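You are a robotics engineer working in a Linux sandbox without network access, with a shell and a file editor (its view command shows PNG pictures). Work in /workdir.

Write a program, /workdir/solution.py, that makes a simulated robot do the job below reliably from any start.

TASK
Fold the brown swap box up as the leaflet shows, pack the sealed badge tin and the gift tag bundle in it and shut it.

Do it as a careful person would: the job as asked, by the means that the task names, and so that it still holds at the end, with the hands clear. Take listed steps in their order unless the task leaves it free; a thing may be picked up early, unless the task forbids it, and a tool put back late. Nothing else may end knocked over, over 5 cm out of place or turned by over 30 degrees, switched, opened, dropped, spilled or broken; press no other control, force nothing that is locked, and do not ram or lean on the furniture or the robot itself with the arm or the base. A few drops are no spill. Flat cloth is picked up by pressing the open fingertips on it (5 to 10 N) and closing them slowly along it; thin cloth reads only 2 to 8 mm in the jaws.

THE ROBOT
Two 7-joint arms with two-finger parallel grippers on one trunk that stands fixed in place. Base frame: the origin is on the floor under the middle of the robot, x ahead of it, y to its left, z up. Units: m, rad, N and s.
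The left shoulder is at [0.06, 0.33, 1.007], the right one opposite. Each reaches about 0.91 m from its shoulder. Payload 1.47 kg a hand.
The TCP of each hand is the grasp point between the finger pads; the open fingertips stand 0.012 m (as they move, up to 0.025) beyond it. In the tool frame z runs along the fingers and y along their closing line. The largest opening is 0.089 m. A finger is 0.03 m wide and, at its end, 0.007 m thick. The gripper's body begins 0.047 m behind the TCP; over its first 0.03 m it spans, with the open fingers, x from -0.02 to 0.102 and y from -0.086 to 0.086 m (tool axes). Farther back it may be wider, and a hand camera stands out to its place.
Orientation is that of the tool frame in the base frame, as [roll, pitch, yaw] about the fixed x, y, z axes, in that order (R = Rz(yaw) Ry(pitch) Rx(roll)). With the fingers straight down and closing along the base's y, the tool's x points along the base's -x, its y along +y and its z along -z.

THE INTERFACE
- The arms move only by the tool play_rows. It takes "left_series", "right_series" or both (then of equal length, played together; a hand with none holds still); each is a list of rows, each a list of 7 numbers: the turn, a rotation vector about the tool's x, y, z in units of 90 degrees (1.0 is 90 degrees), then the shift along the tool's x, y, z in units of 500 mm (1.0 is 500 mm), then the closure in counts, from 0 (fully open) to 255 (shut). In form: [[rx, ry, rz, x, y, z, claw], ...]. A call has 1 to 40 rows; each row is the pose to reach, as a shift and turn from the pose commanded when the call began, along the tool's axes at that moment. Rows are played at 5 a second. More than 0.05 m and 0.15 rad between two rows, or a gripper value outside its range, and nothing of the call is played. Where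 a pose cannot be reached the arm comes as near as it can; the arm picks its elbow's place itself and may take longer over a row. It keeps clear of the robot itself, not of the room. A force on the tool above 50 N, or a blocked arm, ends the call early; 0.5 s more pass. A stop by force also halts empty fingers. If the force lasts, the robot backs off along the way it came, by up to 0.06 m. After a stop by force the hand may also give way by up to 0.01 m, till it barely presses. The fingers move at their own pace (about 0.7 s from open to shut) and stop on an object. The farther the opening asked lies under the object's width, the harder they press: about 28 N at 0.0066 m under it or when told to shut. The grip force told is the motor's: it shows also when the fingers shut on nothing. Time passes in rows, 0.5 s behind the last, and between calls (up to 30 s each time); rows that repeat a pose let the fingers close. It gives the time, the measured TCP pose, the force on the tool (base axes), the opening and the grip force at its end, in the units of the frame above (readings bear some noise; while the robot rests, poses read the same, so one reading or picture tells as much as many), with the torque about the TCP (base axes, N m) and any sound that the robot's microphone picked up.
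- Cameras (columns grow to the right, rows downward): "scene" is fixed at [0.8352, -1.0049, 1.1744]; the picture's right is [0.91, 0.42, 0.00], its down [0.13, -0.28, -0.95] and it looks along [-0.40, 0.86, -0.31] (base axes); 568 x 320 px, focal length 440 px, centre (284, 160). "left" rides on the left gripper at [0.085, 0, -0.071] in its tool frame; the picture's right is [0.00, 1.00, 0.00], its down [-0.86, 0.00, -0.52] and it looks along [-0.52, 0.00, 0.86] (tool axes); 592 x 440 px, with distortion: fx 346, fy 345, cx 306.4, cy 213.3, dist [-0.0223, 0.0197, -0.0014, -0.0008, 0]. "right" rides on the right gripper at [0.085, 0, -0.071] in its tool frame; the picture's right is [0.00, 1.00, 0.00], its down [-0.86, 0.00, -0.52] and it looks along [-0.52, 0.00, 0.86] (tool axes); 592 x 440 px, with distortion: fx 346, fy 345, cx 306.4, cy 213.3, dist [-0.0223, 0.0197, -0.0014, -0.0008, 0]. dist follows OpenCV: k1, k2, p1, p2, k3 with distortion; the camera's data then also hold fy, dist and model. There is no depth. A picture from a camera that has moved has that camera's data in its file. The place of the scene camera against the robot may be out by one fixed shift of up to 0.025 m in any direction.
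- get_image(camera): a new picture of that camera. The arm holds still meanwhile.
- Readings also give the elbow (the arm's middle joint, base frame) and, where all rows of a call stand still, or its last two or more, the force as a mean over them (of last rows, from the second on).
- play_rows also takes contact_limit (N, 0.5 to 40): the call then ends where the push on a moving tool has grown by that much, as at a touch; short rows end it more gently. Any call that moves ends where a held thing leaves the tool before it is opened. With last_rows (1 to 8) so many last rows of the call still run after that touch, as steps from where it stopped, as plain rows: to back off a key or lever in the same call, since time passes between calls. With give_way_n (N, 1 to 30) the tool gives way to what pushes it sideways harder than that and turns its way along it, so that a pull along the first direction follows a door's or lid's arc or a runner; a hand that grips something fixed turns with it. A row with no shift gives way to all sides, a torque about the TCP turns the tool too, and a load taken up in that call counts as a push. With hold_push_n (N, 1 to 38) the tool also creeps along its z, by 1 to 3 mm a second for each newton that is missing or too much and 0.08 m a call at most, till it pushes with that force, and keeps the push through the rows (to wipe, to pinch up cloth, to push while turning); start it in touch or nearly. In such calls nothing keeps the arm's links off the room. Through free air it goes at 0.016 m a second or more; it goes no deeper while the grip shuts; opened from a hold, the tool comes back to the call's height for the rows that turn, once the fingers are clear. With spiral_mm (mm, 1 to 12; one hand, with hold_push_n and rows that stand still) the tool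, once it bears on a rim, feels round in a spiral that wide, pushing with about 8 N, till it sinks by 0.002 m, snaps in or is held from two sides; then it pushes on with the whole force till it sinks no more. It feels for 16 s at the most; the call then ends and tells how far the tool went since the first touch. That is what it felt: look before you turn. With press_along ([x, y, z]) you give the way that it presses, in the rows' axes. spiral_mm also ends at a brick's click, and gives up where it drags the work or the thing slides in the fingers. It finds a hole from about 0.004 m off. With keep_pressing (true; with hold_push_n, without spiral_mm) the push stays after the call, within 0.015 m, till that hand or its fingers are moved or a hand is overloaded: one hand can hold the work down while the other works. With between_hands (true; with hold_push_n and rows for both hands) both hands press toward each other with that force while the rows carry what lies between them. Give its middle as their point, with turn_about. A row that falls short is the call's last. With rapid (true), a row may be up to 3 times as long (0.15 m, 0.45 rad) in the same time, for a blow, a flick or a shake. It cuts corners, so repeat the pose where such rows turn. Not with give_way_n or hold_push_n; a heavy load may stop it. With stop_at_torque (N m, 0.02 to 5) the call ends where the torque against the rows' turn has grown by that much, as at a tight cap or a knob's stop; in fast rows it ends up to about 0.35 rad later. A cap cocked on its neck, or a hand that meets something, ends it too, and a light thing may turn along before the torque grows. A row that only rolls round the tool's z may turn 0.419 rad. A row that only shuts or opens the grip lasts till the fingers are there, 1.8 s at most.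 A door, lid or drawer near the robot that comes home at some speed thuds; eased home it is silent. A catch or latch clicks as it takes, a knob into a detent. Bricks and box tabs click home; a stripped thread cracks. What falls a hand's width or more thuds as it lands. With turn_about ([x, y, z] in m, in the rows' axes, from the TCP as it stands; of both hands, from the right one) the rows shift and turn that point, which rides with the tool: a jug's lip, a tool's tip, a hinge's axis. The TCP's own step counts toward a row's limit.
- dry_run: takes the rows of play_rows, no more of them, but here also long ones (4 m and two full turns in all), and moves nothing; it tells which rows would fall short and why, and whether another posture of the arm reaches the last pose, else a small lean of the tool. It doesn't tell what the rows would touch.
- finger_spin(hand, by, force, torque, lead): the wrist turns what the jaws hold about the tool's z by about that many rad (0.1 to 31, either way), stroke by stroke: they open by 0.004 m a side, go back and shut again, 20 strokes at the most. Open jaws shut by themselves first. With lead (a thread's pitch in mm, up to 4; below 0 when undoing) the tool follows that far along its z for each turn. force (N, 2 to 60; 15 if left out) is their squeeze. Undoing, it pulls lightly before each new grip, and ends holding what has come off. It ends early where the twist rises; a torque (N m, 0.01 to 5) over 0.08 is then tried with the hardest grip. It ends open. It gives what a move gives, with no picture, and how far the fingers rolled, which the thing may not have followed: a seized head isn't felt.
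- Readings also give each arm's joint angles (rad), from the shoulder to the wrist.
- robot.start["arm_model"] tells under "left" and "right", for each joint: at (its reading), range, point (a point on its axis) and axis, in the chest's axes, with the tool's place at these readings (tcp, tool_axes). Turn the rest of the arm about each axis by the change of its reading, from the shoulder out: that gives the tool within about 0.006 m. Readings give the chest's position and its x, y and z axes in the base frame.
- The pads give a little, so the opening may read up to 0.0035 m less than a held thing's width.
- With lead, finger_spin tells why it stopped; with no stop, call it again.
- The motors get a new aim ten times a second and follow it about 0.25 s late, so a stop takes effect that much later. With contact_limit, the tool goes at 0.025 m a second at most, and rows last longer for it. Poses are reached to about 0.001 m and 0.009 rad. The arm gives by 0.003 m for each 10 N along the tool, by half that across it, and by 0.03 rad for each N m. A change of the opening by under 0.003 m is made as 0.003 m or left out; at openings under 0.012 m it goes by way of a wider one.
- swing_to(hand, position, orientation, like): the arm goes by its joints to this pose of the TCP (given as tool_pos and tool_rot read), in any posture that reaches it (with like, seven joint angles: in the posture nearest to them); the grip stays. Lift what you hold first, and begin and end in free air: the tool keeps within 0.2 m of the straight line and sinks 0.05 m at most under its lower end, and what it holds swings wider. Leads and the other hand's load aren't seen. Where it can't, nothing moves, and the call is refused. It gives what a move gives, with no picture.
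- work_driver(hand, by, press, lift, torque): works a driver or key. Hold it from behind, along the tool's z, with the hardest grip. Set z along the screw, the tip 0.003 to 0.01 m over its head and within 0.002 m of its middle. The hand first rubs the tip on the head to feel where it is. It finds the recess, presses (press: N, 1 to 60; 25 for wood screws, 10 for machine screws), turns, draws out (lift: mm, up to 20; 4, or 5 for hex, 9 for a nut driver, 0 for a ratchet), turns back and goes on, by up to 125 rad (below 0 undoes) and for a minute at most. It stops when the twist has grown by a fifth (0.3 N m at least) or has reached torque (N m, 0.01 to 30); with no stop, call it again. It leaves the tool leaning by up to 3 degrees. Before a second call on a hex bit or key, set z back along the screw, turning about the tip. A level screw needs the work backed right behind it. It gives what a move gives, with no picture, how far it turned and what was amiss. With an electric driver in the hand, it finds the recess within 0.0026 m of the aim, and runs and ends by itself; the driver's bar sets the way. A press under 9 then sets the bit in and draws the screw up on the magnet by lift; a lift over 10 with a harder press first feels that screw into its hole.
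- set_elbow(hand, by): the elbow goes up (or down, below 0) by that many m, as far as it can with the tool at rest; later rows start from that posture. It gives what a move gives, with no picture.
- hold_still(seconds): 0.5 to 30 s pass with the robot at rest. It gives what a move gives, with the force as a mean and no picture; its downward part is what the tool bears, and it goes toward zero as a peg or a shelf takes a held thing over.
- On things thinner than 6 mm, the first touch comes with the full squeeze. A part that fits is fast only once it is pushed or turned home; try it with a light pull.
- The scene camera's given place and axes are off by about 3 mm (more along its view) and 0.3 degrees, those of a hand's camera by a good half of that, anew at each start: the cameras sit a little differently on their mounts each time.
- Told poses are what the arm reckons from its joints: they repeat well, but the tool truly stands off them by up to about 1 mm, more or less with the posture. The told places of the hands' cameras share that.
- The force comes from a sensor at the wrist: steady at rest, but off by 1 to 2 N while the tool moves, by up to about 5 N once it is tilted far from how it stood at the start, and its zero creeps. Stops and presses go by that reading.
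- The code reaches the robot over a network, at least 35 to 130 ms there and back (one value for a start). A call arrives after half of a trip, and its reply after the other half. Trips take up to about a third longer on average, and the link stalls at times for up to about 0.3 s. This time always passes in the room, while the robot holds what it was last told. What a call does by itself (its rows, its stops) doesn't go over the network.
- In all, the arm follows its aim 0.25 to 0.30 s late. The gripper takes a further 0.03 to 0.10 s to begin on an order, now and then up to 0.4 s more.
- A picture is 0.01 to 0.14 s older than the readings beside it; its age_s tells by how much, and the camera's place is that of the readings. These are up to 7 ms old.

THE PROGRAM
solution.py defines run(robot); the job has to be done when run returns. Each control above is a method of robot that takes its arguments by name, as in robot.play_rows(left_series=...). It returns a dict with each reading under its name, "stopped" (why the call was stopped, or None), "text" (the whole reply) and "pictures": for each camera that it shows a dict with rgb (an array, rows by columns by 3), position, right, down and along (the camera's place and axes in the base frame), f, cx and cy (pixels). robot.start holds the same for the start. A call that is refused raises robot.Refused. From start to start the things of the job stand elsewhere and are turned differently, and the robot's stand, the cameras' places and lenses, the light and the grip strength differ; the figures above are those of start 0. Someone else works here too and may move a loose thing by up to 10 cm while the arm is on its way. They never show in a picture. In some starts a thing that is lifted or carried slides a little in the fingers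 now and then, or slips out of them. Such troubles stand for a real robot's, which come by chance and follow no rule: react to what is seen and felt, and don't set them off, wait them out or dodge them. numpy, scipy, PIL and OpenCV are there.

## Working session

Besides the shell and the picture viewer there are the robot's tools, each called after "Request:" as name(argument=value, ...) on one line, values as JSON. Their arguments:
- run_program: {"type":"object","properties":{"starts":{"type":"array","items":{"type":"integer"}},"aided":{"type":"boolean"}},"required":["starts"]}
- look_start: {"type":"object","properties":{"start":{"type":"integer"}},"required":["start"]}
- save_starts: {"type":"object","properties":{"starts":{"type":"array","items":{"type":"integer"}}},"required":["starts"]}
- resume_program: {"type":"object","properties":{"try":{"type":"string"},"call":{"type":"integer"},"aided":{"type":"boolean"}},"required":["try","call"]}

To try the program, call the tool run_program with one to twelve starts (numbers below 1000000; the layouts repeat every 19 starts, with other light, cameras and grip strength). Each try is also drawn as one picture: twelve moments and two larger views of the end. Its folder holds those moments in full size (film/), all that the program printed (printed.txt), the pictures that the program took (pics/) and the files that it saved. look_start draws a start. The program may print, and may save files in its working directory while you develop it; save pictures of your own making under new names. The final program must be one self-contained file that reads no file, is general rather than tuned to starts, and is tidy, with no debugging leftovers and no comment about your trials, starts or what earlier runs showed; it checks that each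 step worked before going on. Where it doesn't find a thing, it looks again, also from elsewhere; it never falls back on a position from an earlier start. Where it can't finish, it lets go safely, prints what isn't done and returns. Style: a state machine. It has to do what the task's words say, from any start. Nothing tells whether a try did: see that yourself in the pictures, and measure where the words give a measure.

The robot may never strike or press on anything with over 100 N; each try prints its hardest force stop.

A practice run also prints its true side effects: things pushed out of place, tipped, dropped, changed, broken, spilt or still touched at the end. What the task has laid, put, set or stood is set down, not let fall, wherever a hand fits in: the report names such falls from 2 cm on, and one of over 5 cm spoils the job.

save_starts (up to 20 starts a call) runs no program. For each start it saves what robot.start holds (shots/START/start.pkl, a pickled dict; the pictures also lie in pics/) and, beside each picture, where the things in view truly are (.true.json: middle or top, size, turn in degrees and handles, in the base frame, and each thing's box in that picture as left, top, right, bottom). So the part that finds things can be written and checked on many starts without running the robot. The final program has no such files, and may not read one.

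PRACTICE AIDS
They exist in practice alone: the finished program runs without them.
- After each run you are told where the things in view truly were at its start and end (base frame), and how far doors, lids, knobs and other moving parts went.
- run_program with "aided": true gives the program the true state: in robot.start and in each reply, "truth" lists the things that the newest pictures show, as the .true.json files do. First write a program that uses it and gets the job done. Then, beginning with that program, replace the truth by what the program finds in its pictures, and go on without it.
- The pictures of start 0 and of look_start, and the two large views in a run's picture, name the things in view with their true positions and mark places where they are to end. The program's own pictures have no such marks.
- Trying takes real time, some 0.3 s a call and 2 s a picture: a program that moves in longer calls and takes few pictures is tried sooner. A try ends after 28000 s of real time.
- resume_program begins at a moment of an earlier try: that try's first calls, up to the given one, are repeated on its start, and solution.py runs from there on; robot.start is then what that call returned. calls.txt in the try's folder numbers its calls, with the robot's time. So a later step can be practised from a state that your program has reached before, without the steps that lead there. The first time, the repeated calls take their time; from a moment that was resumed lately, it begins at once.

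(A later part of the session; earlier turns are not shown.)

```bash
cd /workdir/dev; cat src/p6*.py
```

```text
# ---------------------------------------------------------------- the folding moves, in the box frame

SIDES = (-1, 1)
FRONT, BACK = -1, 1
HALF, WALL, RIM_Y, RIM_Z, LID_LENGTH = 76.5, 43.1, -73, 46.5, 143


def flank(hinge, outward, camera):
    """Poses in the upright plane across a crease: q is (outward, up) from the crease; pad -1 is the outer one."""
    def at(q, tilt, width=0, pad=0):
        return hand_at(hinge + outward * q[0] + Z * q[1], lean(outward, tilt), -outward, camera, width, pad)
    return at


def card_point(start, angle, along):
    """The point on a panel's outer face, in the plane across its crease."""
    return start + along * polar(angle) + THICK / 2 * polar(angle - 90)


CREASE = np.array([0, THICK / 2])


def rim_end(front, rim):
    return CREASE + WALL * polar(front) + 6.9 * polar(front + rim)


def hold_plan(hand, end, y=35, tilt=42):
    """Pin the floor down with shut fingers, leaning away toward one end."""
    return [Way(hand, {name: [hand_at((0, end * y, z), lean(end * Y, tilt), Y, s * X)]
                       for name, z in (("over", 12), ("down", -2))}) for s in SIDES]


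def floor_plan(hand):
    """Pin the floor down between the standing walls."""
    return [Way(hand, {name: [hand_at((0, y, z), lean(-Y, tilt), np.cross(Z, camera), camera) for z in heights]
                       for name, heights in (("over", (65, 14)), ("down", (-2,)))})
            for camera, y, tilt in ((-Y, -30, 12), (Y, -30, 12), (-X, -22, 3), (X, -22, 3))]


def edge_legs(at, length):
    """Set the outer pad down beside a panel's edge, to lift the edge by friction."""
    return {name: [at(q, 4.5, 60, -1)] for name, q in
            (("beside", (length + 8, 8)), ("touch", (length + 8, -5)), ("lifted", length * polar(50)))}


def side_way(hand, s, end, ramp):
    """Lift a side's edge, then get a finger under it and sweep it well past upright."""
    at, length = flank(s * HALF * X + end * 15 * Y, s * X, end * Y), 43.5

    def under(angle):
        tilt, overlap = np.interp(angle, [45, 90], [ramp, 3]), np.interp(angle, [12, 30, 60], [5, 7, 9])
        q = (card_point(CREASE, angle, length) - overlap * polar(90 - tilt) if angle + tilt < 90
             else card_point(CREASE, angle, length - overlap))
        return at((q[0], max(q[1], 3 + 6 * sind(tilt))), tilt, 60, -1)

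    return Way(hand, {**edge_legs(at, length),
                      "enter": [shifted(under(12), s * 8 * X + up * Z) for up in (20, 0)] + [under(12)],
                      "sweep": [under(a) for a in (*np.linspace(17, 138, 24), 148, 158, 158)],
                      "return": [under(a) for a in range(135, 60, -10)] + [shifted(under(65), s * 5 * X + 30 * Z)]},
               bias=(25 - ramp) / 10, outward=s * X, length=length)


def side_plan(hands, box, s):
    return [held(hold_plan(hands[-end], -end), [side_way(hands[end], s, end, ramp) for ramp in (25, 15)])
            for end in (FRONT, BACK)]


def ear_way(hand, s, end, side, first, top, fingers, bias):
    """Sweep an ear inward with shut fingers, from the angle first to the angle top."""
    up, inward = s * X * cosd(side) + Z * sind(side), Z * cosd(side) - s * X * sind(side)
    root = np.array([s * HALF, end * 73.2, THICK / 2]) + 34 * up
    radius = 32 if end == FRONT else 29
    R = hand_at(root, fingers, X, end * Y).R

    def at(angle):
        away = unit((end * Y * sind(angle) - inward * cosd(angle)) * [1, 1, 0])
        offset = THICK / 2 + 16 * abs(away @ R[:, 0]) + 12.5 * abs(away @ R[:, 1])
        touch = root + radius * (end * Y * cosd(angle) + inward * sind(angle))
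        return hand_at(touch + away * offset + fingers * 14, fingers, X, end * Y)

    return Way(hand, {"enter": [shifted(at(first), 40 * Z), at(first)],
                      "sweep": [at(a) for a in (*np.arange(first + 7, top, 7), top, top, 140, 120, 100, 80, 65)],
                      "leave": [shifted(at(65), 50 * Z)]}, bias)


def ear_plan(hand, box, s, end, first, top):
    side = box[sided("side", s)] if box[sided("side", s)] > 45 else 68
    leans = [(-Z, 0), (lean(end * Y, 12), 1), (lean(X, 10), 1), (lean(-X, 10), 1)]
    return [ear_way(hand, s, end, side, first, top, fingers, bias) for fingers, bias in leans]


def ears_plan(hands, box, end):
    top = 153 if end == FRONT else 158
    return held(hold_plan(hands[-end], -end, 25, 36), *(ear_plan(hands[end], box, s, end, -20, top) for s in SIDES))


def front_way(hand, camera):
    """Lift the inner wall's edge, take hold of it and swing the front wall up by it."""
    at = flank(-HALF * Y, -Y, camera)

    def grip(front, roll, width=0):
        start = rim_end(front, np.interp(roll, [0, 60, 150], [0, 10, 12]))
        q = card_point(start, front + roll, 19)
        return at(q, 90 - front - roll, max(width, 3), -1)._replace(width=width)

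    opened = grip(50, 30)._replace(width=50)
    return Way(hand, {**edge_legs(flank(-121 * Y, -Y, camera), 45),
                      "enter": [at(q, tilt, 30, -1) for q, tilt in
                                (((100, 26), 30), ((100, 6), 30), ((80, 6), 30), ((72, 12), 28))] + [grip(5, 58, 30)],
                      "grip": [grip(5, 58, w) for w in (20, 10, 0)],
                      "swing": [grip(a, np.interp(a, [5, 45, 92], [58, 50, 15])) for a in np.linspace(10, 92, 9)]
                      + [grip(80, 20), grip(65, 25), grip(50, 30)],
                      "leave": [opened, backed(opened, 50)]}, outward=-Y, length=45)


def front_plan(hands, box):
    return held(hold_plan(hands[BACK], BACK, 30, 35), [front_way(hands[FRONT], s * X) for s in SIDES])


def upright_way(hand, box):
    """Press both back ears down by their tips, first one and then the other, which holds the sides upright."""
    def ear(s, side, above=0):
        return np.array([s * (HALF + 34 * cosd(side) - 41 * sind(side) - 3), 0,
                         THICK / 2 + 34 * sind(side) + 41 * cosd(side) + above])

    def at(left, right, y):
        closing, width = unit(right - left), min(norm(right - left), OPEN)
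        return hand_at(right - closing * width / 2 + y * Y, across(lean(Y, 8), closing), closing, Y, width)

    left, right = (np.clip(box[sided("side", s)], 60, 76) for s in SIDES)
    return Way(hand, {"over": [at(ear(-1, left, 18), ear(1, right, 9), 84)],
                      "down": [at(ear(-1, left, 11), ear(1, right), 84), at(ear(-1, left, 6), ear(1, 83), 81),
                               at(ear(-1, left), ear(1, 83), 81), at(ear(-1, 78), ear(1, 86), 77),
                               at(ear(-1, 91), ear(1, 91), 73)]})


def rim_way(hand, camera):
    """Push the front wall upright and bend its rim over the ears."""
    plane = flank(-HALF * Y, -Y, camera)

    def at(front, rim, angle, tilt, beyond=0):
        q = card_point(rim_end(front, rim), angle, 7.5)
        return plane(q - 6 * polar(180 - tilt) + beyond * polar(270 - tilt), tilt)

    return Way(hand, {
        "enter": [backed(at(20, 0, 45, 52), 55), at(20, 0, 45, 52)],
        "raise": [at(*a) for a in ((45, 0, 75, 50), (60, 0, 92, 48), (75, 2, 110, 45), (90, 4, 128, 40))],
        "bend": [at(*a) for a in ((92, 8, 150, 30, 1), (92, 20, 155, 25, 3), (92, 40, 160, 20, 4),
                                  (92, 60, 170, 10, 4), (92, 80, 180, 0, 4), *[(92, 90, 180, 0, 6)] * 3)],
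        "leave": [at(*a) for a in ((90, 50, 160, 20, -2), (80, 40, 140, 30, -4), (60, 35, 120, 35, -6),
                                   (40, 35, 100, 40, -15))]})


def roll_way(hand, s, camera):
    """Roll the inner wall over with the inner finger, until the two walls lie between the pads."""
    plane = flank(-HALF * Y + s * 48 * X, -Y, camera)

    def at(front, angle):
        q = card_point(rim_end(front, np.interp(angle - front, [40, 70, 90, 130], [24, 45, 55, 62])), angle, 27)
        if angle < 165:
            return plane(q - 6 * np.clip((135 - angle) / 15, 0, 1) * polar(135), 45, 42, 1)
        gap = np.array([2, np.interp(angle, [175, 220], [31, 29])]) - q
        return plane(q, np.degrees(np.arctan2(-gap[1], gap[0])), norm(gap), 1)

    return Way(hand, {
        "enter": [shifted(at(35, 80), 40 * Z), at(35, 80)],
        "roll": [at(*a) for a in ((55, 105), (72, 125), (88, 145), (91, 160), (91, 175), (91, 190), (91, 205), (91, 220))],
        "pinch": [plane((1.5, z), 0, width, -1) for width, z in ((20, 25), (13.6, 17))],
        "tight": [plane((1.5, 17), 0, 10, -1)._replace(width=0)] * 3, "loose": [plane((1.5, 17), 0, 13.6, -1)] * 3})


def tab_way(hand, s, rearward):
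    """Press the rim down beside the other hand, so that the tabs enter their slots."""
    toward, tilt = s * X * cosd(rearward) + Y * sind(rearward), 30 + rearward / 7

    def at(y, z):
        return hand_at([s * 54, y, z + 6 * sind(tilt)] - 5 * toward, lean(toward, tilt), toward, Y)

    return Way(hand, {"over": [at(30, 95), at(RIM_Y, 75), at(RIM_Y, 54)], "down": [at(RIM_Y, 44)]})


def seat_plan(hand):
    return [Way(hand, {"over": [hand_at((0, RIM_Y, 56), -Z, X, end * Y)],
                       "down": [hand_at((0, RIM_Y, 42), -Z, X, end * Y)]}) for end in (FRONT, BACK)]


def lock_plan(hands, box):
    upright = upright_way(hands[BACK], box)
    rolls = [(s, roll_way(hands[FRONT], s, camera * X)) for s in SIDES for camera in SIDES]
    return (upright, beside(upright, [rim_way(hands[FRONT], s * X) for s in SIDES]),
            [(beside(upright, roll), beside(roll, [tab_way(hands[BACK], -s, a) for a in (0, 35, 60)])) for s, roll in rolls],
            seat_plan(hands[FRONT]))


def grip_ways(hand, foot, outward, angle, thick):
    """Take hold of a standing wall from above."""
    up = outward * cosd(angle) + Z * sind(angle)
    ways = []
    for s in SIDES:
        poses = [hand_at(foot + up * high, -up, outward, s * np.cross(Z, outward), width)
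                 for high, width in ((62, 56), (16, 56), (14, thick))]
        ways.append(Way(hand, {"enter": poses[:2], "grip": poses[2:]}, thick=thick))
    return ways


def wall_grip_plan(hand):
    return grip_ways(hand, RIM_Y * Y, -Y, 90, 9)


def slide_ways(box, goal):
    """Slide the box by any wall that stands. The leg 'slide' is in the base frame."""
    grips = []
    for hand in HANDS:
        for s in SIDES:
            side = box[sided("side", s)]
            for angle in (side, 88) if side > 50 else ():
                grips += grip_ways(hand, s * HALF * X + Z * THICK / 2, s * X, angle, 3)
    return [Way(grip.hand, {"slide": [in_base(b, grip.legs["grip"][0]._replace(width=0)) for b in between(box, goal)]},
                grip=grip) for grip in grips]


def lid_frame(back, lid=0):
    """The middle of the lid's hinge, the direction along the lid, and its inward normal."""
    return (np.r_[0, CREASE + WALL * polar(back)] + HALF * Y, np.r_[0, polar(back + lid)],
            np.r_[0, polar(back + lid + 90)])


def back_way(hand, s, rearward):
    """With the box tipped forward, get a finger under a wing's root and swing the back wall up."""
    def at(x, back, behind):
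        _, along, inward = lid_frame(back)
        return hand_at([s * x, HALF, THICK / 2] + along * 82 - inward * behind, lean(toward, 47), np.cross(Z, toward), Z)

    toward = s * X * cosd(rearward) + Y * sind(rearward)
    return Way(hand, {"enter": [at(135, 18, 9), at(90, 18, 12)],
                      "take": [at(90, a, 14) for a in (19, 21, 23, 25)],
                      "swing": [at(90, a, np.interp(a, [30, 90], [15, 8])) for a in (*range(30, 96, 5), 95, 95)],
                      "leave": [at(90, a, 16) for a in (85, 70, 55, 40, 32)] + [at(140, 32, 16)]},
               bias=rearward / 10)


def back_plan(hands, box):
    """The back ears are first pressed flat: while they stand out over the crease they jam the back wall."""
    return held(wall_grip_plan(hands[FRONT]), [back_way(hands[BACK], s, a) for s in SIDES for a in (0, 20, 35)],
                *(ear_plan(hands[BACK], box, s, BACK, 50, 177) for s in SIDES))


def lid_at_rest(box):
    return (box["back"], box["lid"]) if box["back"] > 15 else (38, 2)


def twist_way(hand, s, rest, camera):
    """Grip a wing along its crease and twist it past upright."""
    def at(back, angle, width=0, u=108, tool=None):
        hinge, along, inward = lid_frame(back)
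        _, axis, normal = lid_frame(back if tool is None else tool)
        tip = hinge + s * 72 * X + along * u + 30 * (s * X * cosd(angle) + inward * sind(angle))
        return hand_at(tip, -axis, normal * cosd(angle) - s * X * sind(angle),
                       camera * (s * X * cosd(angle) + normal * sind(angle)), width)

    return Way(hand, {"enter": [at(rest, 0, 80, 170, 60), at(rest, 0, 80, 108, 60)],
                      "grip": [at(55, 0, 40, 108, 63), at(68, 0, 12), at(68, 0)],
                      "twist": [at(68, a) for a in (*np.linspace(10, 118, 11), 118, 90, 75, 60)] + [at(55, 58), at(rest, 58)],
                      "leave": [at(rest, 58, 30), at(rest, 58, 30, 200)]})


def squeeze_way(hand, s, rest, camera):
    """Pinch a wing flat onto the lid between the fingertips' corners."""
    def at(back, lid, behind, angle, gap=0, drop=0, out=0):
        hinge, along, inward = lid_frame(back, lid)
        root = hinge + s * 72 * X + along * 100
        rear = root - s * X * behind - inward * (THICK / 2 + drop)
        q = card_point(np.zeros(2), angle, 28) + gap * polar(angle - 90)
        fore = root + s * X * q[0] + inward * q[1]
        closing = unit(fore - rear)
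        fingers = unit(across(-along * cosd(20) - s * X * sind(20), closing))
        aside = s * np.cross(fingers, closing)
        aside *= np.sign(aside @ (s * X))
        return hand_at((rear + fore) / 2 + 16 * aside - fingers * out, fingers, closing, camera * aside, norm(fore - rear))

    low = rest[0] - 2, rest[1]
    return Way(hand, {
        "enter": [at(*low, 12, 55, 14, 13, 75), at(*low, 12, 55, 14, 13), at(48, 10, 12, 55, 14)],
        "fold": [at(48, 10, *a) for a in ((14, 58), (20, 75), (27, 95), (28, 115), (28, 135), (28, 155), (28, 170))],
        "grip": [at(48, 10, 28, 179)._replace(width=0)],
        "leave": [at(48, 10, 28, a, 2) for a in (165, 140, 115, 90)]
        + [at(48, 10, 28, 80, 8), at(*low, 28, 80, 10, 10), at(*low, 28, 80, 10, 10, 80)]})


def wing_plan(hands, box, s):
    back, lid = lid_at_rest(box)
    return held(floor_plan(hands[FRONT]), [twist_way(hands[BACK], s, back + 0.7 * lid, c) for c in SIDES],
                [squeeze_way(hands[BACK], s, (back, lid), c) for c in SIDES])


def flap_way(hand, box, camera):
    """Grip the flap and bend it only so far that it stays springy: its spring is what holds the lid shut."""
    def at(state, width=0, out=0):
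        hinge, along, inward = lid_frame(*state[:2])
        flap = along * cosd(state[2]) + inward * sind(state[2])
        return hand_at(hinge + along * LID_LENGTH + flap * (15 + out), -flap, np.cross(X, flap), camera, width)

    rest = lid_at_rest(box)
    first, bent, last = (*rest, box["flap"]), (25, 0, 100), (*np.minimum(rest, (40, 12)), 50)
    return Way(hand, {"enter": [at(first, 80, 50), at(first, 80)], "grip": [at(first)],
                      "twist": [at(state) for state in (*np.linspace(first, bent, 11)[1:], *np.linspace(bent, last, 6))],
                      "leave": [at(last, 30), at(last, 30, 40)]}, rest=last)


def flap_plan(hands, box):
    return held(seat_plan(hands[FRONT]), [flap_way(hands[BACK], box, s * X) for s in SIDES])


def rim_hold_plan(hand):
    """Steady the box by its rim, leaning clear of the closing lid."""
    fingers = lean(-Y, 45)
    tip = np.array([0, RIM_Y, RIM_Z]) + 6 * np.cross(X, fingers)
    return [Way(hand, {name: [hand_at(tip + Z * up, fingers, Y, s * X)] for name, up in (("over", 8), ("down", -5))})
            for s in SIDES]


def lid_way(hand, rest, camera):
    """Bring the lid over with shut fingers from behind."""
    def at(back, lid, u, tilt, gap=0):
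        hinge, along, inward = lid_frame(back, lid)
        fingers = lean(Y, tilt)
        closing = np.cross(fingers, X)
        corner = 6 * closing * np.clip(closing @ inward / 0.25, -1, 1)
        return hand_at(hinge + along * u - inward * (THICK / 2 + gap) - corner, fingers, closing, camera)

    back, lid = rest
    if lid < 12:
        rising = (55, 14, 120, 55), (74, 16, 105, 55), (85, 20, 80, 55), (90, 30, 55, 52), (90, 45, 50, 48)
    else:
        # Once it has been bent, the lid's crease is too soft to bring the back wall along: push close to it.
        rising = (62, 30, 115, 55), (64, 30, 55, 55), (72, 30, 12, 55), (92, 30, 12, 52), (92, 48, 26, 48)
    return Way(hand, {
        "enter": [at(back - 12, lid, 135, 58, 14)],
        "raise": [at(*a) for a in ((back - 12, lid, 135, 58), (back, lid + 1, 128, 55), *rising[:-1])],
        "lower": [at(*a) for a in (rising[-1], (90, 58, 50, 44), (90, 68, 50, 40), (90, 68, 50, 40))],
        "poise": [at(90, 75, 50, 38)] * 2,
        "tuck": [at(90, a, 50, 38) for a in (80, 85, 85)],
        "shut": [at(90, a, 50, 35) for a in (90, 93, 96, 96)],
        "leave": [at(90, 90, 50, 35, gap) for gap in (8, 60)]})


def blade_way(hand):
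    """Push the flap back behind the front wall with the side of the shut fingers."""
    fingers = lean(-Y, 10)

    def at(y, z):
        return hand_at(np.array([0, y, z]) - 16 * np.cross(X, fingers), fingers, X, -Y)

    return Way(hand, {"enter": [at(-112, 65)],
                      "push": [at(*a) for a in ((-90, 63), (-80, 58), (-72, 55), (-67, 54), (-63, 54), (-63, 54))],
                      "leave": [at(-100, 60)]})


def shut_plan(hands, box):
    blade = blade_way(hands[FRONT])
    lids = [lid_way(hands[BACK], lid_at_rest(box), s * X) for s in SIDES]
    return seat_plan(hands[FRONT]), rim_hold_plan(hands[FRONT]), beside(blade, lids), blade


def drag_ways(hand, box, goal):
    """Slide the flat blank along under the shut fingers. These poses are in the base frame."""
    spots = [(0, y) for y in range(-150, 251, 50)] + [(x, y) for x in (-100, 100) for y in (-90, 0, 90)]
    stages = between(box, goal)
    ways = []
    for spot, tilt, roll in itertools.product(spots, (0, 18, 32), (0, -70, 70)):
        toward = unit(stages[4].to_box(SHOULDER[hand]) * [1, 1, 0] - [*spot, 0])
        camera = turn(Z, roll) @ -toward
        pose = hand_at([*spot, THICK + 15 * sind(tilt)], lean(toward, tilt), np.cross(Z, camera), camera)
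        ways.append(Way(hand, {"slide": [in_base(b, pose) for b in stages]}, tilt / 12 + abs(roll) / 70, spot=np.array(spot)))
    return ways


def view_ways(hand, target, azimuth, down, distance=380, tilt=26):
    """Poses that look at a point from about this direction, with about this direction downward in the picture."""
    ways = []
    for aside, flatter, roll in itertools.product((0, -20, 20, -45, 45), (0, -13), range(0, 360, 30)):
        toward = np.r_[polar(azimuth + aside), 0]
        eye = target + distance * (toward * sind(tilt + flatter) + Z * cosd(tilt + flatter))
        lower = turn(Z, roll) @ down
        ways.append(Way(hand, {"view": [camera_at(eye, target, lower)]},
                        (aside / 25) ** 2 + abs(flatter) / 10 + 2 * sind(roll) ** 2 + 1.5 * (1 - lower @ toward)))
    return ways


def park_ways(hand):
    side = np.sign(SHOULDER[hand][1])
    return [Way(hand, {"park": [hand_at((x, side * y, 1040), -Z, Y, X, OPEN)]}, bias)
            for x, y, bias in ((270, 560, 0), (200, 620, 1), (330, 450, 2))]


# ---------------------------------------------------------------- carrying the tin and the tags

SLOTS = {"tags": (28, 0, 0), "tin": (-31, 2, 90)}


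def grasp_way(hand, kind, tilt):
    """Take a thing across its width, in its own frame. The hand leans so that both pads stay level."""
    tip = Y * 8 * sind(tilt) + Z * (5 + 15 * abs(sind(tilt)))
    pose = hand_at(tip, lean(-Y, tilt), X, Y, KINDS[kind].width)
    wide = pose._replace(width=OPEN - 4)
    return Way(hand, {"over": [shifted(wide, 75 * Z)], "down": [shifted(wide, up * Z) for up in (50, 22, 0)]},
               abs(tilt) / 15, grasp=pose, tilt=tilt)


def slots(kind, box, s):
    x, y, yaw = SLOTS[kind]
    return [Thing(kind, box.to_base([s * x, y, THICK]), box["yaw"] + yaw + half) for half in (0, 180)]


def nudge_plan(hands, start, goal, twist):
    """Slide a thing along the box's floor under the shut fingers, while the other hand steadies the box."""
    def way(camera):
        def at(t, up):
            ahead = turn(Z, twist * t) @ camera
            return hand_at(start + (goal - start) * t + up * Z, -Z, np.cross(Z, ahead), ahead)

        return Way(hands[BACK], {"over": [at(0, 60), at(0, 42)], "down": [at(0, 10)],
                                 "slide": [at(t, 17) for t in (0, 0, 0.5, 1, 1)]})

    return held(rim_hold_plan(hands[FRONT]), [way(camera) for camera in (X, -X, Y, -Y)])


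def box_balls(box):
    cloud = np.vstack([box.cloud()[::5], box.cloud(FACE_POINTS)])
    cloud = cloud[cloud[:, 2] > TABLE_Z + 0.008]
    return np.c_[cloud, np.zeros(len(cloud))]


def carry_ways(way, start, goal, box, room):
    """Paths from one place to another that keep the thing level and just clear of what it passes."""
    cloud, ways = box.cloud(), []
    t = np.linspace(0, 1, 13)[:, None]
    middle, aside = (start.origin + goal.origin) / 2, np.cross(Z, unit(goal.origin - start.origin))
    twist = wrap(goal.yaw - start.yaw)
    for bulge, spin in itertools.product(np.arange(-0.6, 0.61, 0.1), (twist, twist - 360 * np.sign(twist))):
        path = (1 - t) ** 2 * start.origin + 2 * t * (1 - t) * (middle + aside * bulge) + t ** 2 * goal.origin
        under = np.where(norm((path[:, None] - cloud)[..., :2]) < 0.08, cloud[:, 2], 0).max(1)
        path[:, 2] = ndimage.maximum_filter1d(np.maximum(under + 0.012, TABLE_Z + 0.028), 3)
        poses = [in_base(Thing(start.kind, p, start.yaw + spin * k), way.grasp) for p, k in zip(path, t[:, 0])]
        bias = ((path[:, 2].max() - TABLE_Z) / 0.04 + abs(bulge) / 0.15 + abs(spin) / 180
                + excess(-room.clearance(path[2:-2]).min(), -0.06, 0.008) + excess(-room.on_table(path).min(), -0.02, 0.01))
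        ways.append(Way(way.hand, {"carry": poses}, bias, heights=path[:, 2]))
    return ways
```

```bash
cd /workdir/dev; cat src/p7*.py; cat debug.py
```

```text
# ---------------------------------------------------------------- seeing and moving at the table

POSE_SLACK = {"x": 0.012, "y": 0.012, "yaw": 4}


class Bench:
    """What is known of the table, and the moves that all steps share."""

    def __init__(self, robot):
        self.rig, self.eyes, self.planner = Rig(robot), Eyes(), Planner(None)
        self.box = None
        self.things = {}
        self.fixed = {"rim"}
        self.busy, self.parked = set(), set()

    def obstacles(self, hand):
        """The other arm, at its work or parked, as balls."""
        pose = self.rig.pose(other(hand)) if other(hand) in self.busy else park_ways(other(hand))[0].legs["park"][0]
        return arm_balls(other(hand), [pose])[0] + [0, 0, 0, ARMS_APART]

    def choose(self, plan, frame, obstacles=(), limit=60):
        cost, chosen = self.planner.choose(plan, frame, obstacles)
        if cost > limit:
            raise Trouble("there is no room for this move")
        return chosen

    def raised(self, hand, pose):
        """The pose drawn up clear of the box, and a little toward its shoulder to spare its reach."""
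        top = self.box.cloud(CORNERS)[:, 2].max() + 0.06 if self.box else 0
        rise = max(0, top - pose.p[2], TABLE_Z + 0.14 - pose.p[2])
        return pose._replace(p=pose.p + rise * (Z + 0.25 * unit(across(SHOULDER[hand] - pose.p, Z))))

    def fly(self, hand, pose):
        """Go through free air to above a pose."""
        self.park(other(hand))
        self.swing(hand, self.raised(hand, pose))
        self.parked.discard(hand)

    def swing(self, hand, pose):
        aim = self.rig.aim[hand]
        clear = self.raised(hand, aim)
        if clear.p[2] > aim.p[2] + 0.005:
            self.rig.go(hand, shifted(aim, min(60, (clear.p[2] - aim.p[2]) * 1000) * Z), clear)
        try:
            self.rig.swing(hand, pose)
        except OutOfReach:
            self.rig.swing(hand, halfway(hand, self.rig.aim[hand], pose))
            self.rig.swing(hand, pose)
        if abs(self.rig.aim[hand].width - pose.width) > 3:
            self.rig.grip(hand, pose.width)

    def park(self, hand):
        if hand not in self.parked | self.busy:
            self.swing(hand, self.choose(park_ways(hand), BASE, self.obstacles(hand), np.inf).legs["park"][0])
            self.parked.add(hand)

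    def picture(self, hand, target, aside=0, **options):
        """Look at a point from the side of the hand's shoulder."""
        toward = SHOULDER[hand] - target
        azimuth = np.degrees(np.arctan2(toward[1], toward[0])) + aside
        ways = view_ways(hand, target * 1000, azimuth, self.box.axes[:, 0], **options)
        for _ in range(4):
            way = self.choose(ways, BASE, self.obstacles(hand), np.inf)
            with contextlib.suppress(OutOfReach):
                self.fly(hand, way.legs["view"][0])
                return self.rig.view(hand)
            ways = [w for w in ways if norm(w.p[0] - way.p[0]) > 0.05]
        raise Trouble(f"the {hand} hand finds no place to look from")

    def middle(self):
        cloud = self.box.cloud(CORNERS)
        return (cloud.min(0) + cloud.max(0)) / 2 * [0.6, 0.6, 1] + self.box.origin * [0.4, 0.4, 0]

    def measure(self, views, creases, guesses=()):
        """Find the box anew, and the angles of the creases named, each among the angles given for it.

        guesses are other sets of angles that the box may have instead of the expected ones.
        """
        near, far = (0.024, 6), (0.13, 40)
        for searches in ([near], [far, near]):
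            fits = []
            for box in (self.box, *map(self.box.but, guesses)):
                for reach, twist in searches:
                    box = self.eyes.search(views, box, reach, box["yaw"] + np.arange(-twist, twist + 1, 2))
                    for name, angles in creases.items():
                        box = self.eyes.scan(views, box, name, angles)
                bent = [n for n in HINGES if (n in creases or box[n] > 8) and n not in self.fixed]
                fits.append(self.eyes.fit(views, box, {**POSE_SLACK, **dict.fromkeys(bent, 6)}))
            covers = np.array([self.eyes.cover(views, box) for box, _ in fits])
            ranks = np.array([match for _, match in fits]) + covers / max(covers.max(), 1)
            ranks[0] += 0.05
            box, match = fits[ranks.argmax()]
            if match > 0.68:
                self.box = box
                return
        raise Trouble("the box does not look as it should")

    def glance(self, hand, creases=None, play=20):
        """Look again while the other hand holds the box, which may have shifted under it by play mm."""
        before = self.box
        self.measure([self.picture(hand, self.middle())], creases or {})
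        if norm(before.to_box(self.box.origin)) > play or abs(wrap(self.box["yaw"] - before["yaw"])) > play / 2:
            raise Trouble("the box has shifted under the hand that holds it")

    def expect(self, angles):
        self.box = self.box.but(angles)

    def leg(self, way, name):
        return [in_base(self.box, pose) for pose in way.legs[name]]

    def follow(self, way, name, step=30, **options):
        return self.rig.go(way.hand, *self.leg(way, name), step=step, **options)

    def approach(self, way, name, step=30):
        """Come down to a leg from free air, after seeing that the box is still there."""
        first, *rest = self.leg(way, name)
        self.fly(way.hand, first)
        if not self.busy and self.eyes.agreement(self.rig.view(way.hand), self.box) < 0.6:
            raise Trouble("the box is not where it was")
        self.rig.go(way.hand, first)
        self.rig.go(way.hand, *rest, step=step)

    def hold(self, way, force):
        """Press the box down and keep it so."""
        self.approach(way, "over")
        self.follow(way, "down", 2, contact_limit=3)
        self.busy.add(way.hand)
        self.rig.press(way.hand, force, 10, keep_pressing=True)

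    def let_up(self, hand):
        self.rig.unload(hand, 40 * Z)
        self.busy.discard(hand)

    def pinch(self, hand, least, most):
        width = self.rig.grip(hand, 0)
        if not least <= width <= most:
            raise Trouble(f"the fingers shut to {width:.1f} mm, so they missed the card")

    def grip_wall(self, way):
        self.approach(way, "enter")
        self.busy.add(way.hand)
        self.follow(way, "grip")
        self.pinch(way.hand, way.thick - 2.2, way.thick + 4)

    def release_wall(self, hand):
        self.rig.grip(hand, 35)
        self.let_up(hand)

    def lift_edge(self, way, top, force=18):
        """Push on a flat panel's edge toward its crease, and raise it by friction; a raised edge gives way at once."""
        rig, hand, outward = self.rig, way.hand, self.box.axes @ way.outward

        def radial(a):
            return outward * cosd(a) + Z * sind(a)

        self.approach(way, "beside")
        zero = rig.force(hand)
        self.follow(way, "touch", 2, contact_limit=5)
        rig.press(hand, 4, 3)
        rig.go(hand, shifted(rig.aim[hand], -6 * outward))
        rig.press(hand, force, 4, unit(-outward - 0.1 * Z))
        rig.press(hand, force, 6, -outward)
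        low, angle = rig.aim[hand].p[2], 0
        for goal in (22, 38, top):
            load = rig.force(hand) - zero
            if load @ radial(angle) < force / 2:
                break
            slack = 0.4 * across(load, outward) if angle == 0 else 0.6 * across(across(load, outward), Z)
            path = [shifted(rig.aim[hand], way.length * (radial(a) - radial(angle)) + slack)
                    for a in np.linspace(angle, goal, 5)]
            rig.push(hand, force, -radial((angle + goal) / 2), path, step=2)
            angle = np.degrees(np.arcsin(np.clip((rig.aim[hand].p[2] - low) * 1000 / way.length, -1, 1)))
        rig.unload(hand, outward * (way.length * (1 - cosd(angle)) + 22) + 8 * Z)
        if 0 < angle < top - 10:
            raise Trouble("the finger slid off the card's edge")

    def withdraw(self, hand):
        """Let go of whatever the hand is at, and draw back along the fingers or else as the arm can."""
        rig = self.rig
        rig.sync(hand)
        self.busy.discard(hand)
        if 1.5 < rig.pose(hand).width < 65:
            rig.grip(hand, rig.pose(hand).width + 22)
        if self.raised(hand, rig.aim[hand]).p[2] > rig.aim[hand].p[2] + 0.01:
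            homeward = unit(across(SHOULDER[hand] - rig.aim[hand].p, Z))
            for by in (10 * Z - 45 * rig.aim[hand].R[:, 2], 50 * Z, 30 * Z + 50 * homeward):
                with contextlib.suppress(OutOfReach):
                    rig.unload(hand, by)
                    return


# ---------------------------------------------------------------- the folding steps

def span(low, high, step=6):
    return np.arange(low, high + 1, step)


def fold_side(bench, plan, s):
    (hold, way), name = plan, sided("side", s)
    bench.hold(hold, 36)
    bench.glance(way.hand)
    if bench.box[name] < 14:
        bench.lift_edge(way, 52)
        bench.expect({name: 23})
        bench.glance(way.hand)
    bench.approach(way, "enter", 10)
    bench.follow(way, "sweep")
    bench.expect({name: 68})
    bench.follow(way, "return")
    bench.let_up(hold.hand)


def sweep_ear(bench, way, result):
    bench.approach(way, "enter")
    bench.follow(way, "sweep")
    bench.expect(result)
    bench.follow(way, "leave")


def fold_ears(bench, plan, end):
    hold, *ways = plan
    bench.hold(hold, 12)
    bench.glance(ways[0].hand)
    for s, way in zip(SIDES, ways):
        name = sided("front ear" if end == FRONT else "back ear", s)
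        if bench.box[name] < 60:
            sweep_ear(bench, way, {name: 75})
    bench.let_up(hold.hand)


def lift_front(bench, plan):
    hold, way = plan
    bench.hold(hold, 36)
    bench.glance(way.hand)
    if bench.box["inner"] + bench.box["rim"] + bench.box["front"] < 18:
        bench.lift_edge(way, 58)
        bench.expect({"inner": 22, "rim": 2})
        bench.glance(way.hand)
    bench.approach(way, "enter", 8)
    bench.follow(way, "grip")
    bench.pinch(way.hand, 0.8, 6)
    bench.follow(way, "swing")
    bench.expect({"front": 44, "rim": 3, "inner": 30})
    bench.follow(way, "leave")
    bench.let_up(hold.hand)


LOCKED = {"front": 90, "rim": 86, "inner": 94, "side-": 88, "side+": 88, "front ear-": 90, "front ear+": 90}
SPRUNG = {"front": 52, "rim": 33, "inner": 70, "side-": 77, "side+": 77, "front ear-": 78, "front ear+": 78}


def lock_front(bench, plan):
    upright, rim, (roll, tab), _ = plan
    rig, front, back = bench.rig, roll.hand, upright.hand
    bench.approach(upright, "over")
    bench.busy.add(back)
    bench.follow(upright, "down", 4)
    rig.press(back, 10, keep_pressing=True)
    if abs(rig.aim[back].p[2] - bench.leg(upright, "down")[-1].p[2]) > 0.007:
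        raise Trouble("the fingers slipped off the back ears")
    bench.expect({"side-": 92, "side+": 92, "back ear-": 90, "back ear+": 90})
    bench.glance(front, play=10)
    if bench.box["rim"] < SPRUNG["rim"]:
        bench.approach(rim, "enter")
        bench.follow(rim, "raise", 5)
        bench.follow(rim, "bend", 2)
        bench.expect({"front": 51, "rim": 24, "inner": 33})
        bench.follow(rim, "leave")
        bench.glance(front, {"front": span(8, 80)}, play=12)
    if bench.box["front"] < 25:
        raise Trouble("the front wall did not come up")
    bench.approach(roll, "enter")
    bench.follow(roll, "roll", 5)
    bench.busy.add(front)
    bench.follow(roll, "pinch", 5)
    bench.expect({**LOCKED, "back ear-": 78, "back ear+": 78})
    rig.unload(back, 40 * Z)
    bench.follow(tab, "over")
    bench.follow(tab, "down", 3)
    rig.press(back, 28, keep_pressing=True)
    clicks = rig.clicks
    for _ in range(4):
        bench.follow(roll, "tight")
        bench.follow(roll, "loose")
        if rig.clicks > clicks:
            break
    rig.grip(front, 30)
    bench.let_up(back)
    bench.let_up(front)


def seat_front(bench, way):
    bench.hold(way, 26)
    bench.let_up(way.hand)
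    bench.expect(LOCKED)
    bench.fixed.update(LOCKED)


def raise_back(bench, plan):
    grip, way, *ears = plan
    rig, front = bench.rig, grip.hand
    bench.grip_wall(grip)
    bench.glance(way.hand)
    for s, ear in zip(SIDES, ears):
        sweep_ear(bench, ear, {sided("back ear", s): 92})
    level, pivot = rig.aim[front], bench.box.to_base([0, -78, 0])

    def tipped(angle):
        R = turn(bench.box.axes[:, 0], angle)
        return Pose(pivot + R @ (level.p - pivot), R @ level.R, 0)

    rig.go(front, *map(tipped, (4, 8, 12)))
    bench.approach(way, "enter")
    rig.play({front: [tipped(a) for a in (8, 4, 0, 0)], way.hand: bench.leg(way, "take")})
    bench.follow(way, "swing")
    bench.expect({"back": 38, "lid": 2})
    bench.follow(way, "leave")
    bench.park(way.hand)
    bench.release_wall(front)


def fold_wing(bench, plan, s):
    (hold, twist, squeeze), name = plan, sided("wing", s)
    hand = twist.hand
    bench.hold(hold, 26)
    if bench.box[name] < 40:
        bench.glance(hand)
        bench.approach(twist, "enter")
        bench.follow(twist, "grip")
        bench.pinch(hand, 0.8, 6)
        bench.follow(twist, "twist")
        bench.expect({name: 58})
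        bench.follow(twist, "leave")
    bench.glance(hand)
    bench.approach(squeeze, "enter")
    bench.follow(squeeze, "fold", 5)
    bench.follow(squeeze, "grip")
    bench.pinch(hand, 2, 12)
    bench.expect({name: 92})
    bench.follow(squeeze, "leave")
    bench.park(hand)
    bench.let_up(hold.hand)


def fold_flap(bench, plan):
    hold, way = plan
    bench.hold(hold, 26)
    bench.glance(way.hand)
    bench.approach(way, "enter")
    bench.follow(way, "grip")
    bench.pinch(way.hand, 0.8, 6)
    bench.follow(way, "twist")
    bench.expect(dict(zip(("back", "lid", "flap"), way.rest)))
    bench.follow(way, "leave")
    bench.park(way.hand)
    bench.let_up(hold.hand)


SHUT = {"back": 88, "lid": 92, "flap": 84, "back ear-": 90, "back ear+": 90}
AJAR = [{"back": back, "lid": lid, "flap": 30} for back, lid in ((38, 30), (42, 42), (52, 46), (66, 60))]


def shut_lid(bench, plan):
    seat, hold, lid, blade = plan
    rig, front = bench.rig, hold.hand
    seat_front(bench, seat)
    bench.hold(hold, 10)
    bench.glance(lid.hand)
    bench.approach(lid, "enter")
    bench.busy.add(lid.hand)
    bench.follow(lid, "raise")
    if bench.follow(lid, "lower", 5, contact_limit=10):
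        raise Trouble("the lid does not come down freely")
    rig.unload(front, bench.box.axes @ [0, -9, 18])
    rig.go(front, shifted(rig.aim[front], bench.box.axes @ [0, -50, 0]))
    bench.follow(blade, "enter")
    bench.follow(lid, "poise", 3)
    bench.follow(blade, "push", 4)
    if bench.follow(lid, "tuck", 3, contact_limit=12):
        raise Trouble("the flap does not go in")
    bench.follow(blade, "leave")
    bench.follow(lid, "shut", 3)
    bench.expect(SHUT)
    bench.follow(lid, "leave", 8)
    bench.busy.clear()


# ================= DEBUG (never part of the final program)
import json, pickle, time, os, traceback
RESUME = None; STEPS = None; ONCE = False
#CONFIG
NAME={'left side':'side-','right side':'side+','left front ear':'front ear-','right front ear':'front ear+','left back ear':'back ear-','right back ear':'back ear+','front wall':'front','wall top':'rim','inner wall':'inner','back wall':'back','lid':'lid','left lid wing':'wing-','right lid wing':'wing+','lid flap':'flap'}
SH={'side-':'S-','side+':'S+','front ear-':'FE-','front ear+':'FE+','back ear-':'BE-','back ear+':'BE+','front':'FW','rim':'WT','inner':'IW','back':'BW','lid':'LID','wing-':'W-','wing+':'W+','flap':'FL'}
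class D: calls=0; pics=0; T={}; shown={}; traced={}; job=None; clock=0; match=0; fits=[]
def truebox():
    T=D.T
    if 'brown swap box' not in T: return None
    b=T['brown swap box']; c=np.array(b['centre']); a=np.radians(b['yaw'])
    loc={'left side':(-76.5,0),'right side':(76.5,0),'front wall':(0,-76.5),'back wall':(0,76.5)}
    A=[(0,0)];B=[c[:2]]
    for n,l in loc.items():
        if 'brown swap box '+n in D.now: A.append(l);B.append(T['brown swap box '+n]['pivot'][:2])
    A=np.array(A)/1000;B=np.array(B); ma=A.mean(0);mb=B.mean(0)
    if len(A)>=4:
        a0=A-ma;b0=B-mb; a2=np.arctan2((a0[:,0]*b0[:,1]-a0[:,1]*b0[:,0]).sum(),(a0*b0).sum()); a+=0.5*((a2-a+np.pi)%(2*np.pi)-np.pi)
    o=mb-turn(Z,np.degrees(a))[:2,:2]@ma
    return Box(o[0],o[1],np.degrees(a),**{v:T['brown swap box '+k]['now'] for k,v in NAME.items() if 'brown swap box '+k in T})
def changed():
    tb=truebox()
    if tb is None: return ''
    o=[]
    for n in SH:
        if abs(tb[n]-D.shown.get(n,0))>2.5: o.append(f'{SH[n]}={tb[n]:.0f}'); D.shown[n]=tb[n]
    if D.job.box is not None:
        e=tb.to_box(D.job.box.origin); y=wrap(D.job.box['yaw']-tb['yaw'])
        if norm(e[:2])>2 or abs(y)>1.5: o.append(f'off({e[0]:.0f},{e[1]:.0f},{y:.0f})')
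    return ' '.join(o)
def log(*a):
    with open('log.txt','a') as f: print(f'[{D.calls}]',*a,file=f)
    if os.environ.get('MOCK'): _print(f'[{D.calls}]',*a,flush=True)
_print=print
def print(*a,**k):
    if 'file' in k: return _print(*a,**k)
    with open('log.txt','a') as f: _print(*a,file=f)
    _print(*[str(x)[:110] for x in a],flush=True)
def trace(control,k,r):
    tb=truebox() or D.job.box
    if tb is None or control=='get_image': return
    hands=[h for h in HANDS if h+'_series' in k or k.get('hand')==h]; o=[]
    for h in HANDS:
        if h in hands or h in D.job.busy:
            R=Rotation.from_euler('xyz',r[h+'_tool_rot']).as_matrix(); w=r[h+'_width']*1000; p=np.array(r[h+'_tool_pos'])+R[:,2]*tip_length(min(w,OPEN))
            o.append(f"{h[0].upper() if h in hands else h[0]}{np.round(tb.to_box(p)).astype(int).tolist()} w{w:.0f} F{np.round(np.array(r[h+'_wrist_force'])@tb.axes).astype(int).tolist()}".replace(', ',','))
    opt=' '.join(f'{a[:7]}={b}' for a,b in k.items() if a in('hold_push_n','contact_limit','keep_pressing'))
    now={n:round(tb[n]) for n in SH}; ch=' '.join(f'{SH[n]}={v}' for n,v in now.items() if abs(v-D.traced.get(n,0))>1); D.traced.update({n:v for n,v in now.items() if abs(v-D.traced.get(n,0))>1})
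    pos=(round(tb['x']*1000),round(tb['y']*1000),round(tb['yaw']))
    if np.abs(np.array(pos)-D.traced.get('pos',0)).max()>1: D.traced['pos']=pos; ch+=f' @{pos}'
    with open('trace.txt','a') as f: _print(D.calls,control[:4],opt,*o,ch,(r.get('stopped') or '')[:40],file=f)
def patch(cls,name):
    def deco(f):
        old=getattr(cls,name); setattr(cls,name,lambda self,*a,**k: f(old,self,*a,**k))
    return deco
@patch(Rig,'call')
def _(old,self,control,**k):
    r=old(self,control,**k); D.calls+=1; D.clock=r.get('clock',D.clock)
    if r.get('truth'): D.now={t['name']:t for t in r['truth']}; D.T.update(D.now)
    trace(control,k,r)
    for l in r['text'].splitlines():
        if 'heard' in l or 'out of reach' in l: log('   *',l[:160])
    if r.get('stopped') and 'as much as' not in r['stopped']: log('   !!',r['stopped'][:140])
    return r
@patch(Rig,'view')
def _(old,self,hand):
    v=old(self,hand); D.pics+=1; v.index=D.pics; v.call=D.calls; v.arm=arm_balls(other(hand),[self.pose(other(hand))])[0].tolist(); return v
@patch(Eyes,'fit')
def _(old,self,*a,**k):
    r=old(self,*a,**k); D.match=r[1]; D.fits.append(r); return r
@patch(Eyes,'agreement')
def _(old,self,*a,**k):
    r=old(self,*a,**k)
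    if r<0.93: log(f'   agreement {r:.2f}')
    return r
@patch(Bench,'measure')
def _(old,self,views,creases,guesses=()):
    prior=self.box; D.fits=[]
    try: old(self,views,creases,guesses)
    finally:
        tb=truebox(); b=self.box; D.match=max([f[1] for f in D.fits if f[0] is b] or [-max(f[1] for f in D.fits)])
        with open('measures.jsonl','a') as f: f.write(json.dumps({'call':D.calls,'views':[(v.index,v.hand,v.call) for v in views],'prior':prior.state,'guesses':list(guesses),'arms':[v.arm for v in views],'creases':{k:[float(x) for x in v] for k,v in creases.items()},'fixed':list(self.fixed),'truth':tb and tb.state,'got':b.state,'error':{h:e.tolist() for h,e in self.eyes.error.items()}},default=float)+'\n')
        if tb:
            e=tb.to_box(b.origin)
            log(f"  see {'+'.join(v.hand[0]+str(v.index) for v in views)} m={D.match:.2f} err({e[0]:.1f},{e[1]:.1f},{wrap(b['yaw']-tb['yaw']):.1f})",*[f'{SH[n]} {b[n]:.0f}/{tb[n]:.0f}' for n in SH if n in creases or abs(b[n]-tb[n])>7])
        else: log(f"  see {'+'.join(v.hand[0]+str(v.index) for v in views)} m={D.match:.2f} ({b['x']:.3f},{b['y']:.3f},{b['yaw']:.0f})",*[f'{SH[n]} {b[n]:.0f}' for n in creases])
def force(self,h): return np.round(self.rig.force(h)@self.box.axes).astype(int).tolist()
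@patch(Bench,'follow')
def _(old,self,way,name,*a,**k):
    r=old(self,way,name,*a,**k); c=changed(); f=force(self,way.hand)
    if c or norm(np.array(f))>8: log('   ',way.hand[0],name,f,c)
    return r
@patch(Bench,'lift_edge')
def _(old,self,way,*a):
    r=old(self,way,*a); log('    edge',changed()); return r
@patch(Bench,'pinch')
def _(old,self,hand,*a):
    try: old(self,hand,*a)
    finally: log(f'    pinch {self.rig.pose(hand).width:.1f}',changed())
def flat(p): return [p] if isinstance(p,Way) else [w for q in p for w in flat(q)]
def explain(pl,plan,frame,obs=()):
    c,ch=pl.choose(plan,frame,obs); o=[]
    for i,w in enumerate(flat(ch)):
        t=pl.strains(w,frame.origin[None],frame.axes[None],obs); t={k:round(float(v[0])) for k,v in t.items() if v[0]>1.5}
        if t: o.append(f"{i}{w.hand[0]}:{list(w.legs)[min(1,len(w.legs)-1)]}"+str(t).replace("'",''))
    return c,' '.join(o)
@patch(Bench,'choose')
def _(old,self,plan,frame,obstacles=(),limit=60):
    r=old(self,plan,frame,obstacles,np.inf); c,why=explain(self.planner,r,frame,obstacles)
    if c>5: log(f'    cost {c:.0f}',why)
    if c>limit: raise Trouble('there is no room for this move')
    return r
def things_err(self):
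    o=[]
    for k,n in (('tags','gift tag bundle'),('tin','sealed badge tin')):
        if k in self.things and n in D.T:
            t=self.things[k]; e=(t.origin-D.T[n]['centre'])*1000
            if norm(e[:2])>4 or D.T[n]['tilt']>5: o.append(f"{k} err({e[0]:.0f},{e[1]:.0f}) tilt {D.T[n]['tilt']}")
        elif k not in self.things: o.append(k+' unknown')
    return o
for _n in ('drag','slide'):
    @patch(Job,_n)
    def _(old,self,goal,n=_n):
        b=self.box; log(f"  {n} ({b['x']:.3f},{b['y']:.3f},{b['yaw']:.0f}) -> ({goal['x']:.3f},{goal['y']:.3f},{goal['yaw']:.0f})"); old(self,goal)
@patch(Job,'transfer')
def _(old,self,cost,way,thing,goal):
    log(f'  transfer {thing.kind} {way.hand} tilt {way.tilt} cost {cost:.1f} {np.round(thing.origin[:2],3)} {thing.yaw:.0f} -> {np.round(goal.origin[:2],3)} {goal.yaw:.0f}')
    old(self,cost,way,thing,goal); log('    done',*things_err(self))
@patch(Rig,'press')
def _(old,self,hand,force,*a,**k):
    p=self.aim[hand].p; old(self,hand,force,*a,**k)
    if k.get('keep_pressing'):
        c=changed(); dz=(self.aim[hand].p-p)[2]*1000
        if abs(dz)>4 or '=' in c: log(f'    press {force} dz {dz:.1f} Fz {self.force(hand)[2]:.0f}',c)
KEEP=('hands','heading','slot_side','troubles','moves','before','finished','carrying','packed','busy','parked','fixed')
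def dump(self,state):
    if self.box is None or not self.hands: return
    if not os.path.exists('room.pkl'): pickle.dump({k:(v.astype(np.float16) if v.ndim==3 else v) for k,v in self.planner.room.__dict__.items()},open('room.pkl','wb'))
    d={k:getattr(self,k) for k in KEEP if hasattr(self,k)}
    d.update(state=state,todo=len(self.todo),box=self.box.state,things={k:tuple(t) for k,t in self.things.items()},error=self.eyes.error,aim={h:tuple(p) for h,p in self.rig.aim.items()},T=D.T,shown=D.shown,pics=D.pics,clicks=self.rig.clicks)
    pickle.dump(d,open(f'job_{D.calls}.pkl','wb'))
for _n in ('survey','arrange','work','inspect','recover','finish'):
    @patch(Job,_n)
    def _(old,self,n=_n):
        if n in ('arrange','inspect'): dump(self,n)
        if n=='work': log(f'== {self.todo[0].name}  t={D.clock:.0f}',*things_err(self))
        if n in ('recover','finish'): log('==',n,changed())
        if n=='arrange' and (ONCE and self.troubles or STEPS and len(self.todo)<=D.first-STEPS) or n=='recover' and ONCE: log('stop',changed()); return State.END
        t=time.process_time(); r=old(self)
        if n=='survey':
            b=self.box; tb=truebox(); log(f"survey m={D.match:.2f} ({b['x']:.3f},{b['y']:.3f},{b['yaw']:.0f})",tb and np.round(tb.to_box(b.origin)[:2],1),*things_err(self))
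        if n=='finish' and truebox(): tb=truebox(); log('final',*[f'{SH[n]}={tb[n]:.0f}' for n in SH],f't={D.clock:.0f}')
        return r
#EXPERIMENT
def run(robot):
    job=D.job=Job(robot); D.now={t['name']:t for t in robot.start.get('truth') or []}; D.T.update(D.now)
    D.first=len(job.todo)
    if not RESUME: return job.run()
    folder,call=RESUME; d=pickle.load(open(f'/workdir/runs/{folder}/job_{call}.pkl','rb')); D.calls=call
    room=Room.__new__(Room); room.__dict__.update({k:(v.astype(float) if v.ndim==3 else v) for k,v in pickle.load(open(f'/workdir/runs/{folder}/room.pkl','rb')).items()})
    job.planner=Planner(room); job.todo=job.todo[-d['todo']:]; job.box=Box(**d['box']); job.things={k:Thing(*t) for k,t in d['things'].items()}
    job.eyes.error=d['error']; job.rig.aim={h:Pose(*p) for h,p in d['aim'].items()}; job.rig.clicks=d['clicks']; D.T={**d['T'],**D.T}; D.shown=d['shown']; D.pics=d['pics']
    for k in KEEP:
        if k in d: setattr(job,k,d[k])
    D.first=len(job.todo); job.troubles=0
    json.dump({'pics':D.pics},open('first.json','w'))
    if 'experiment' in globals(): return experiment(job)
    job.survey=lambda: State[d['state'].upper()]
    job.run()
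```

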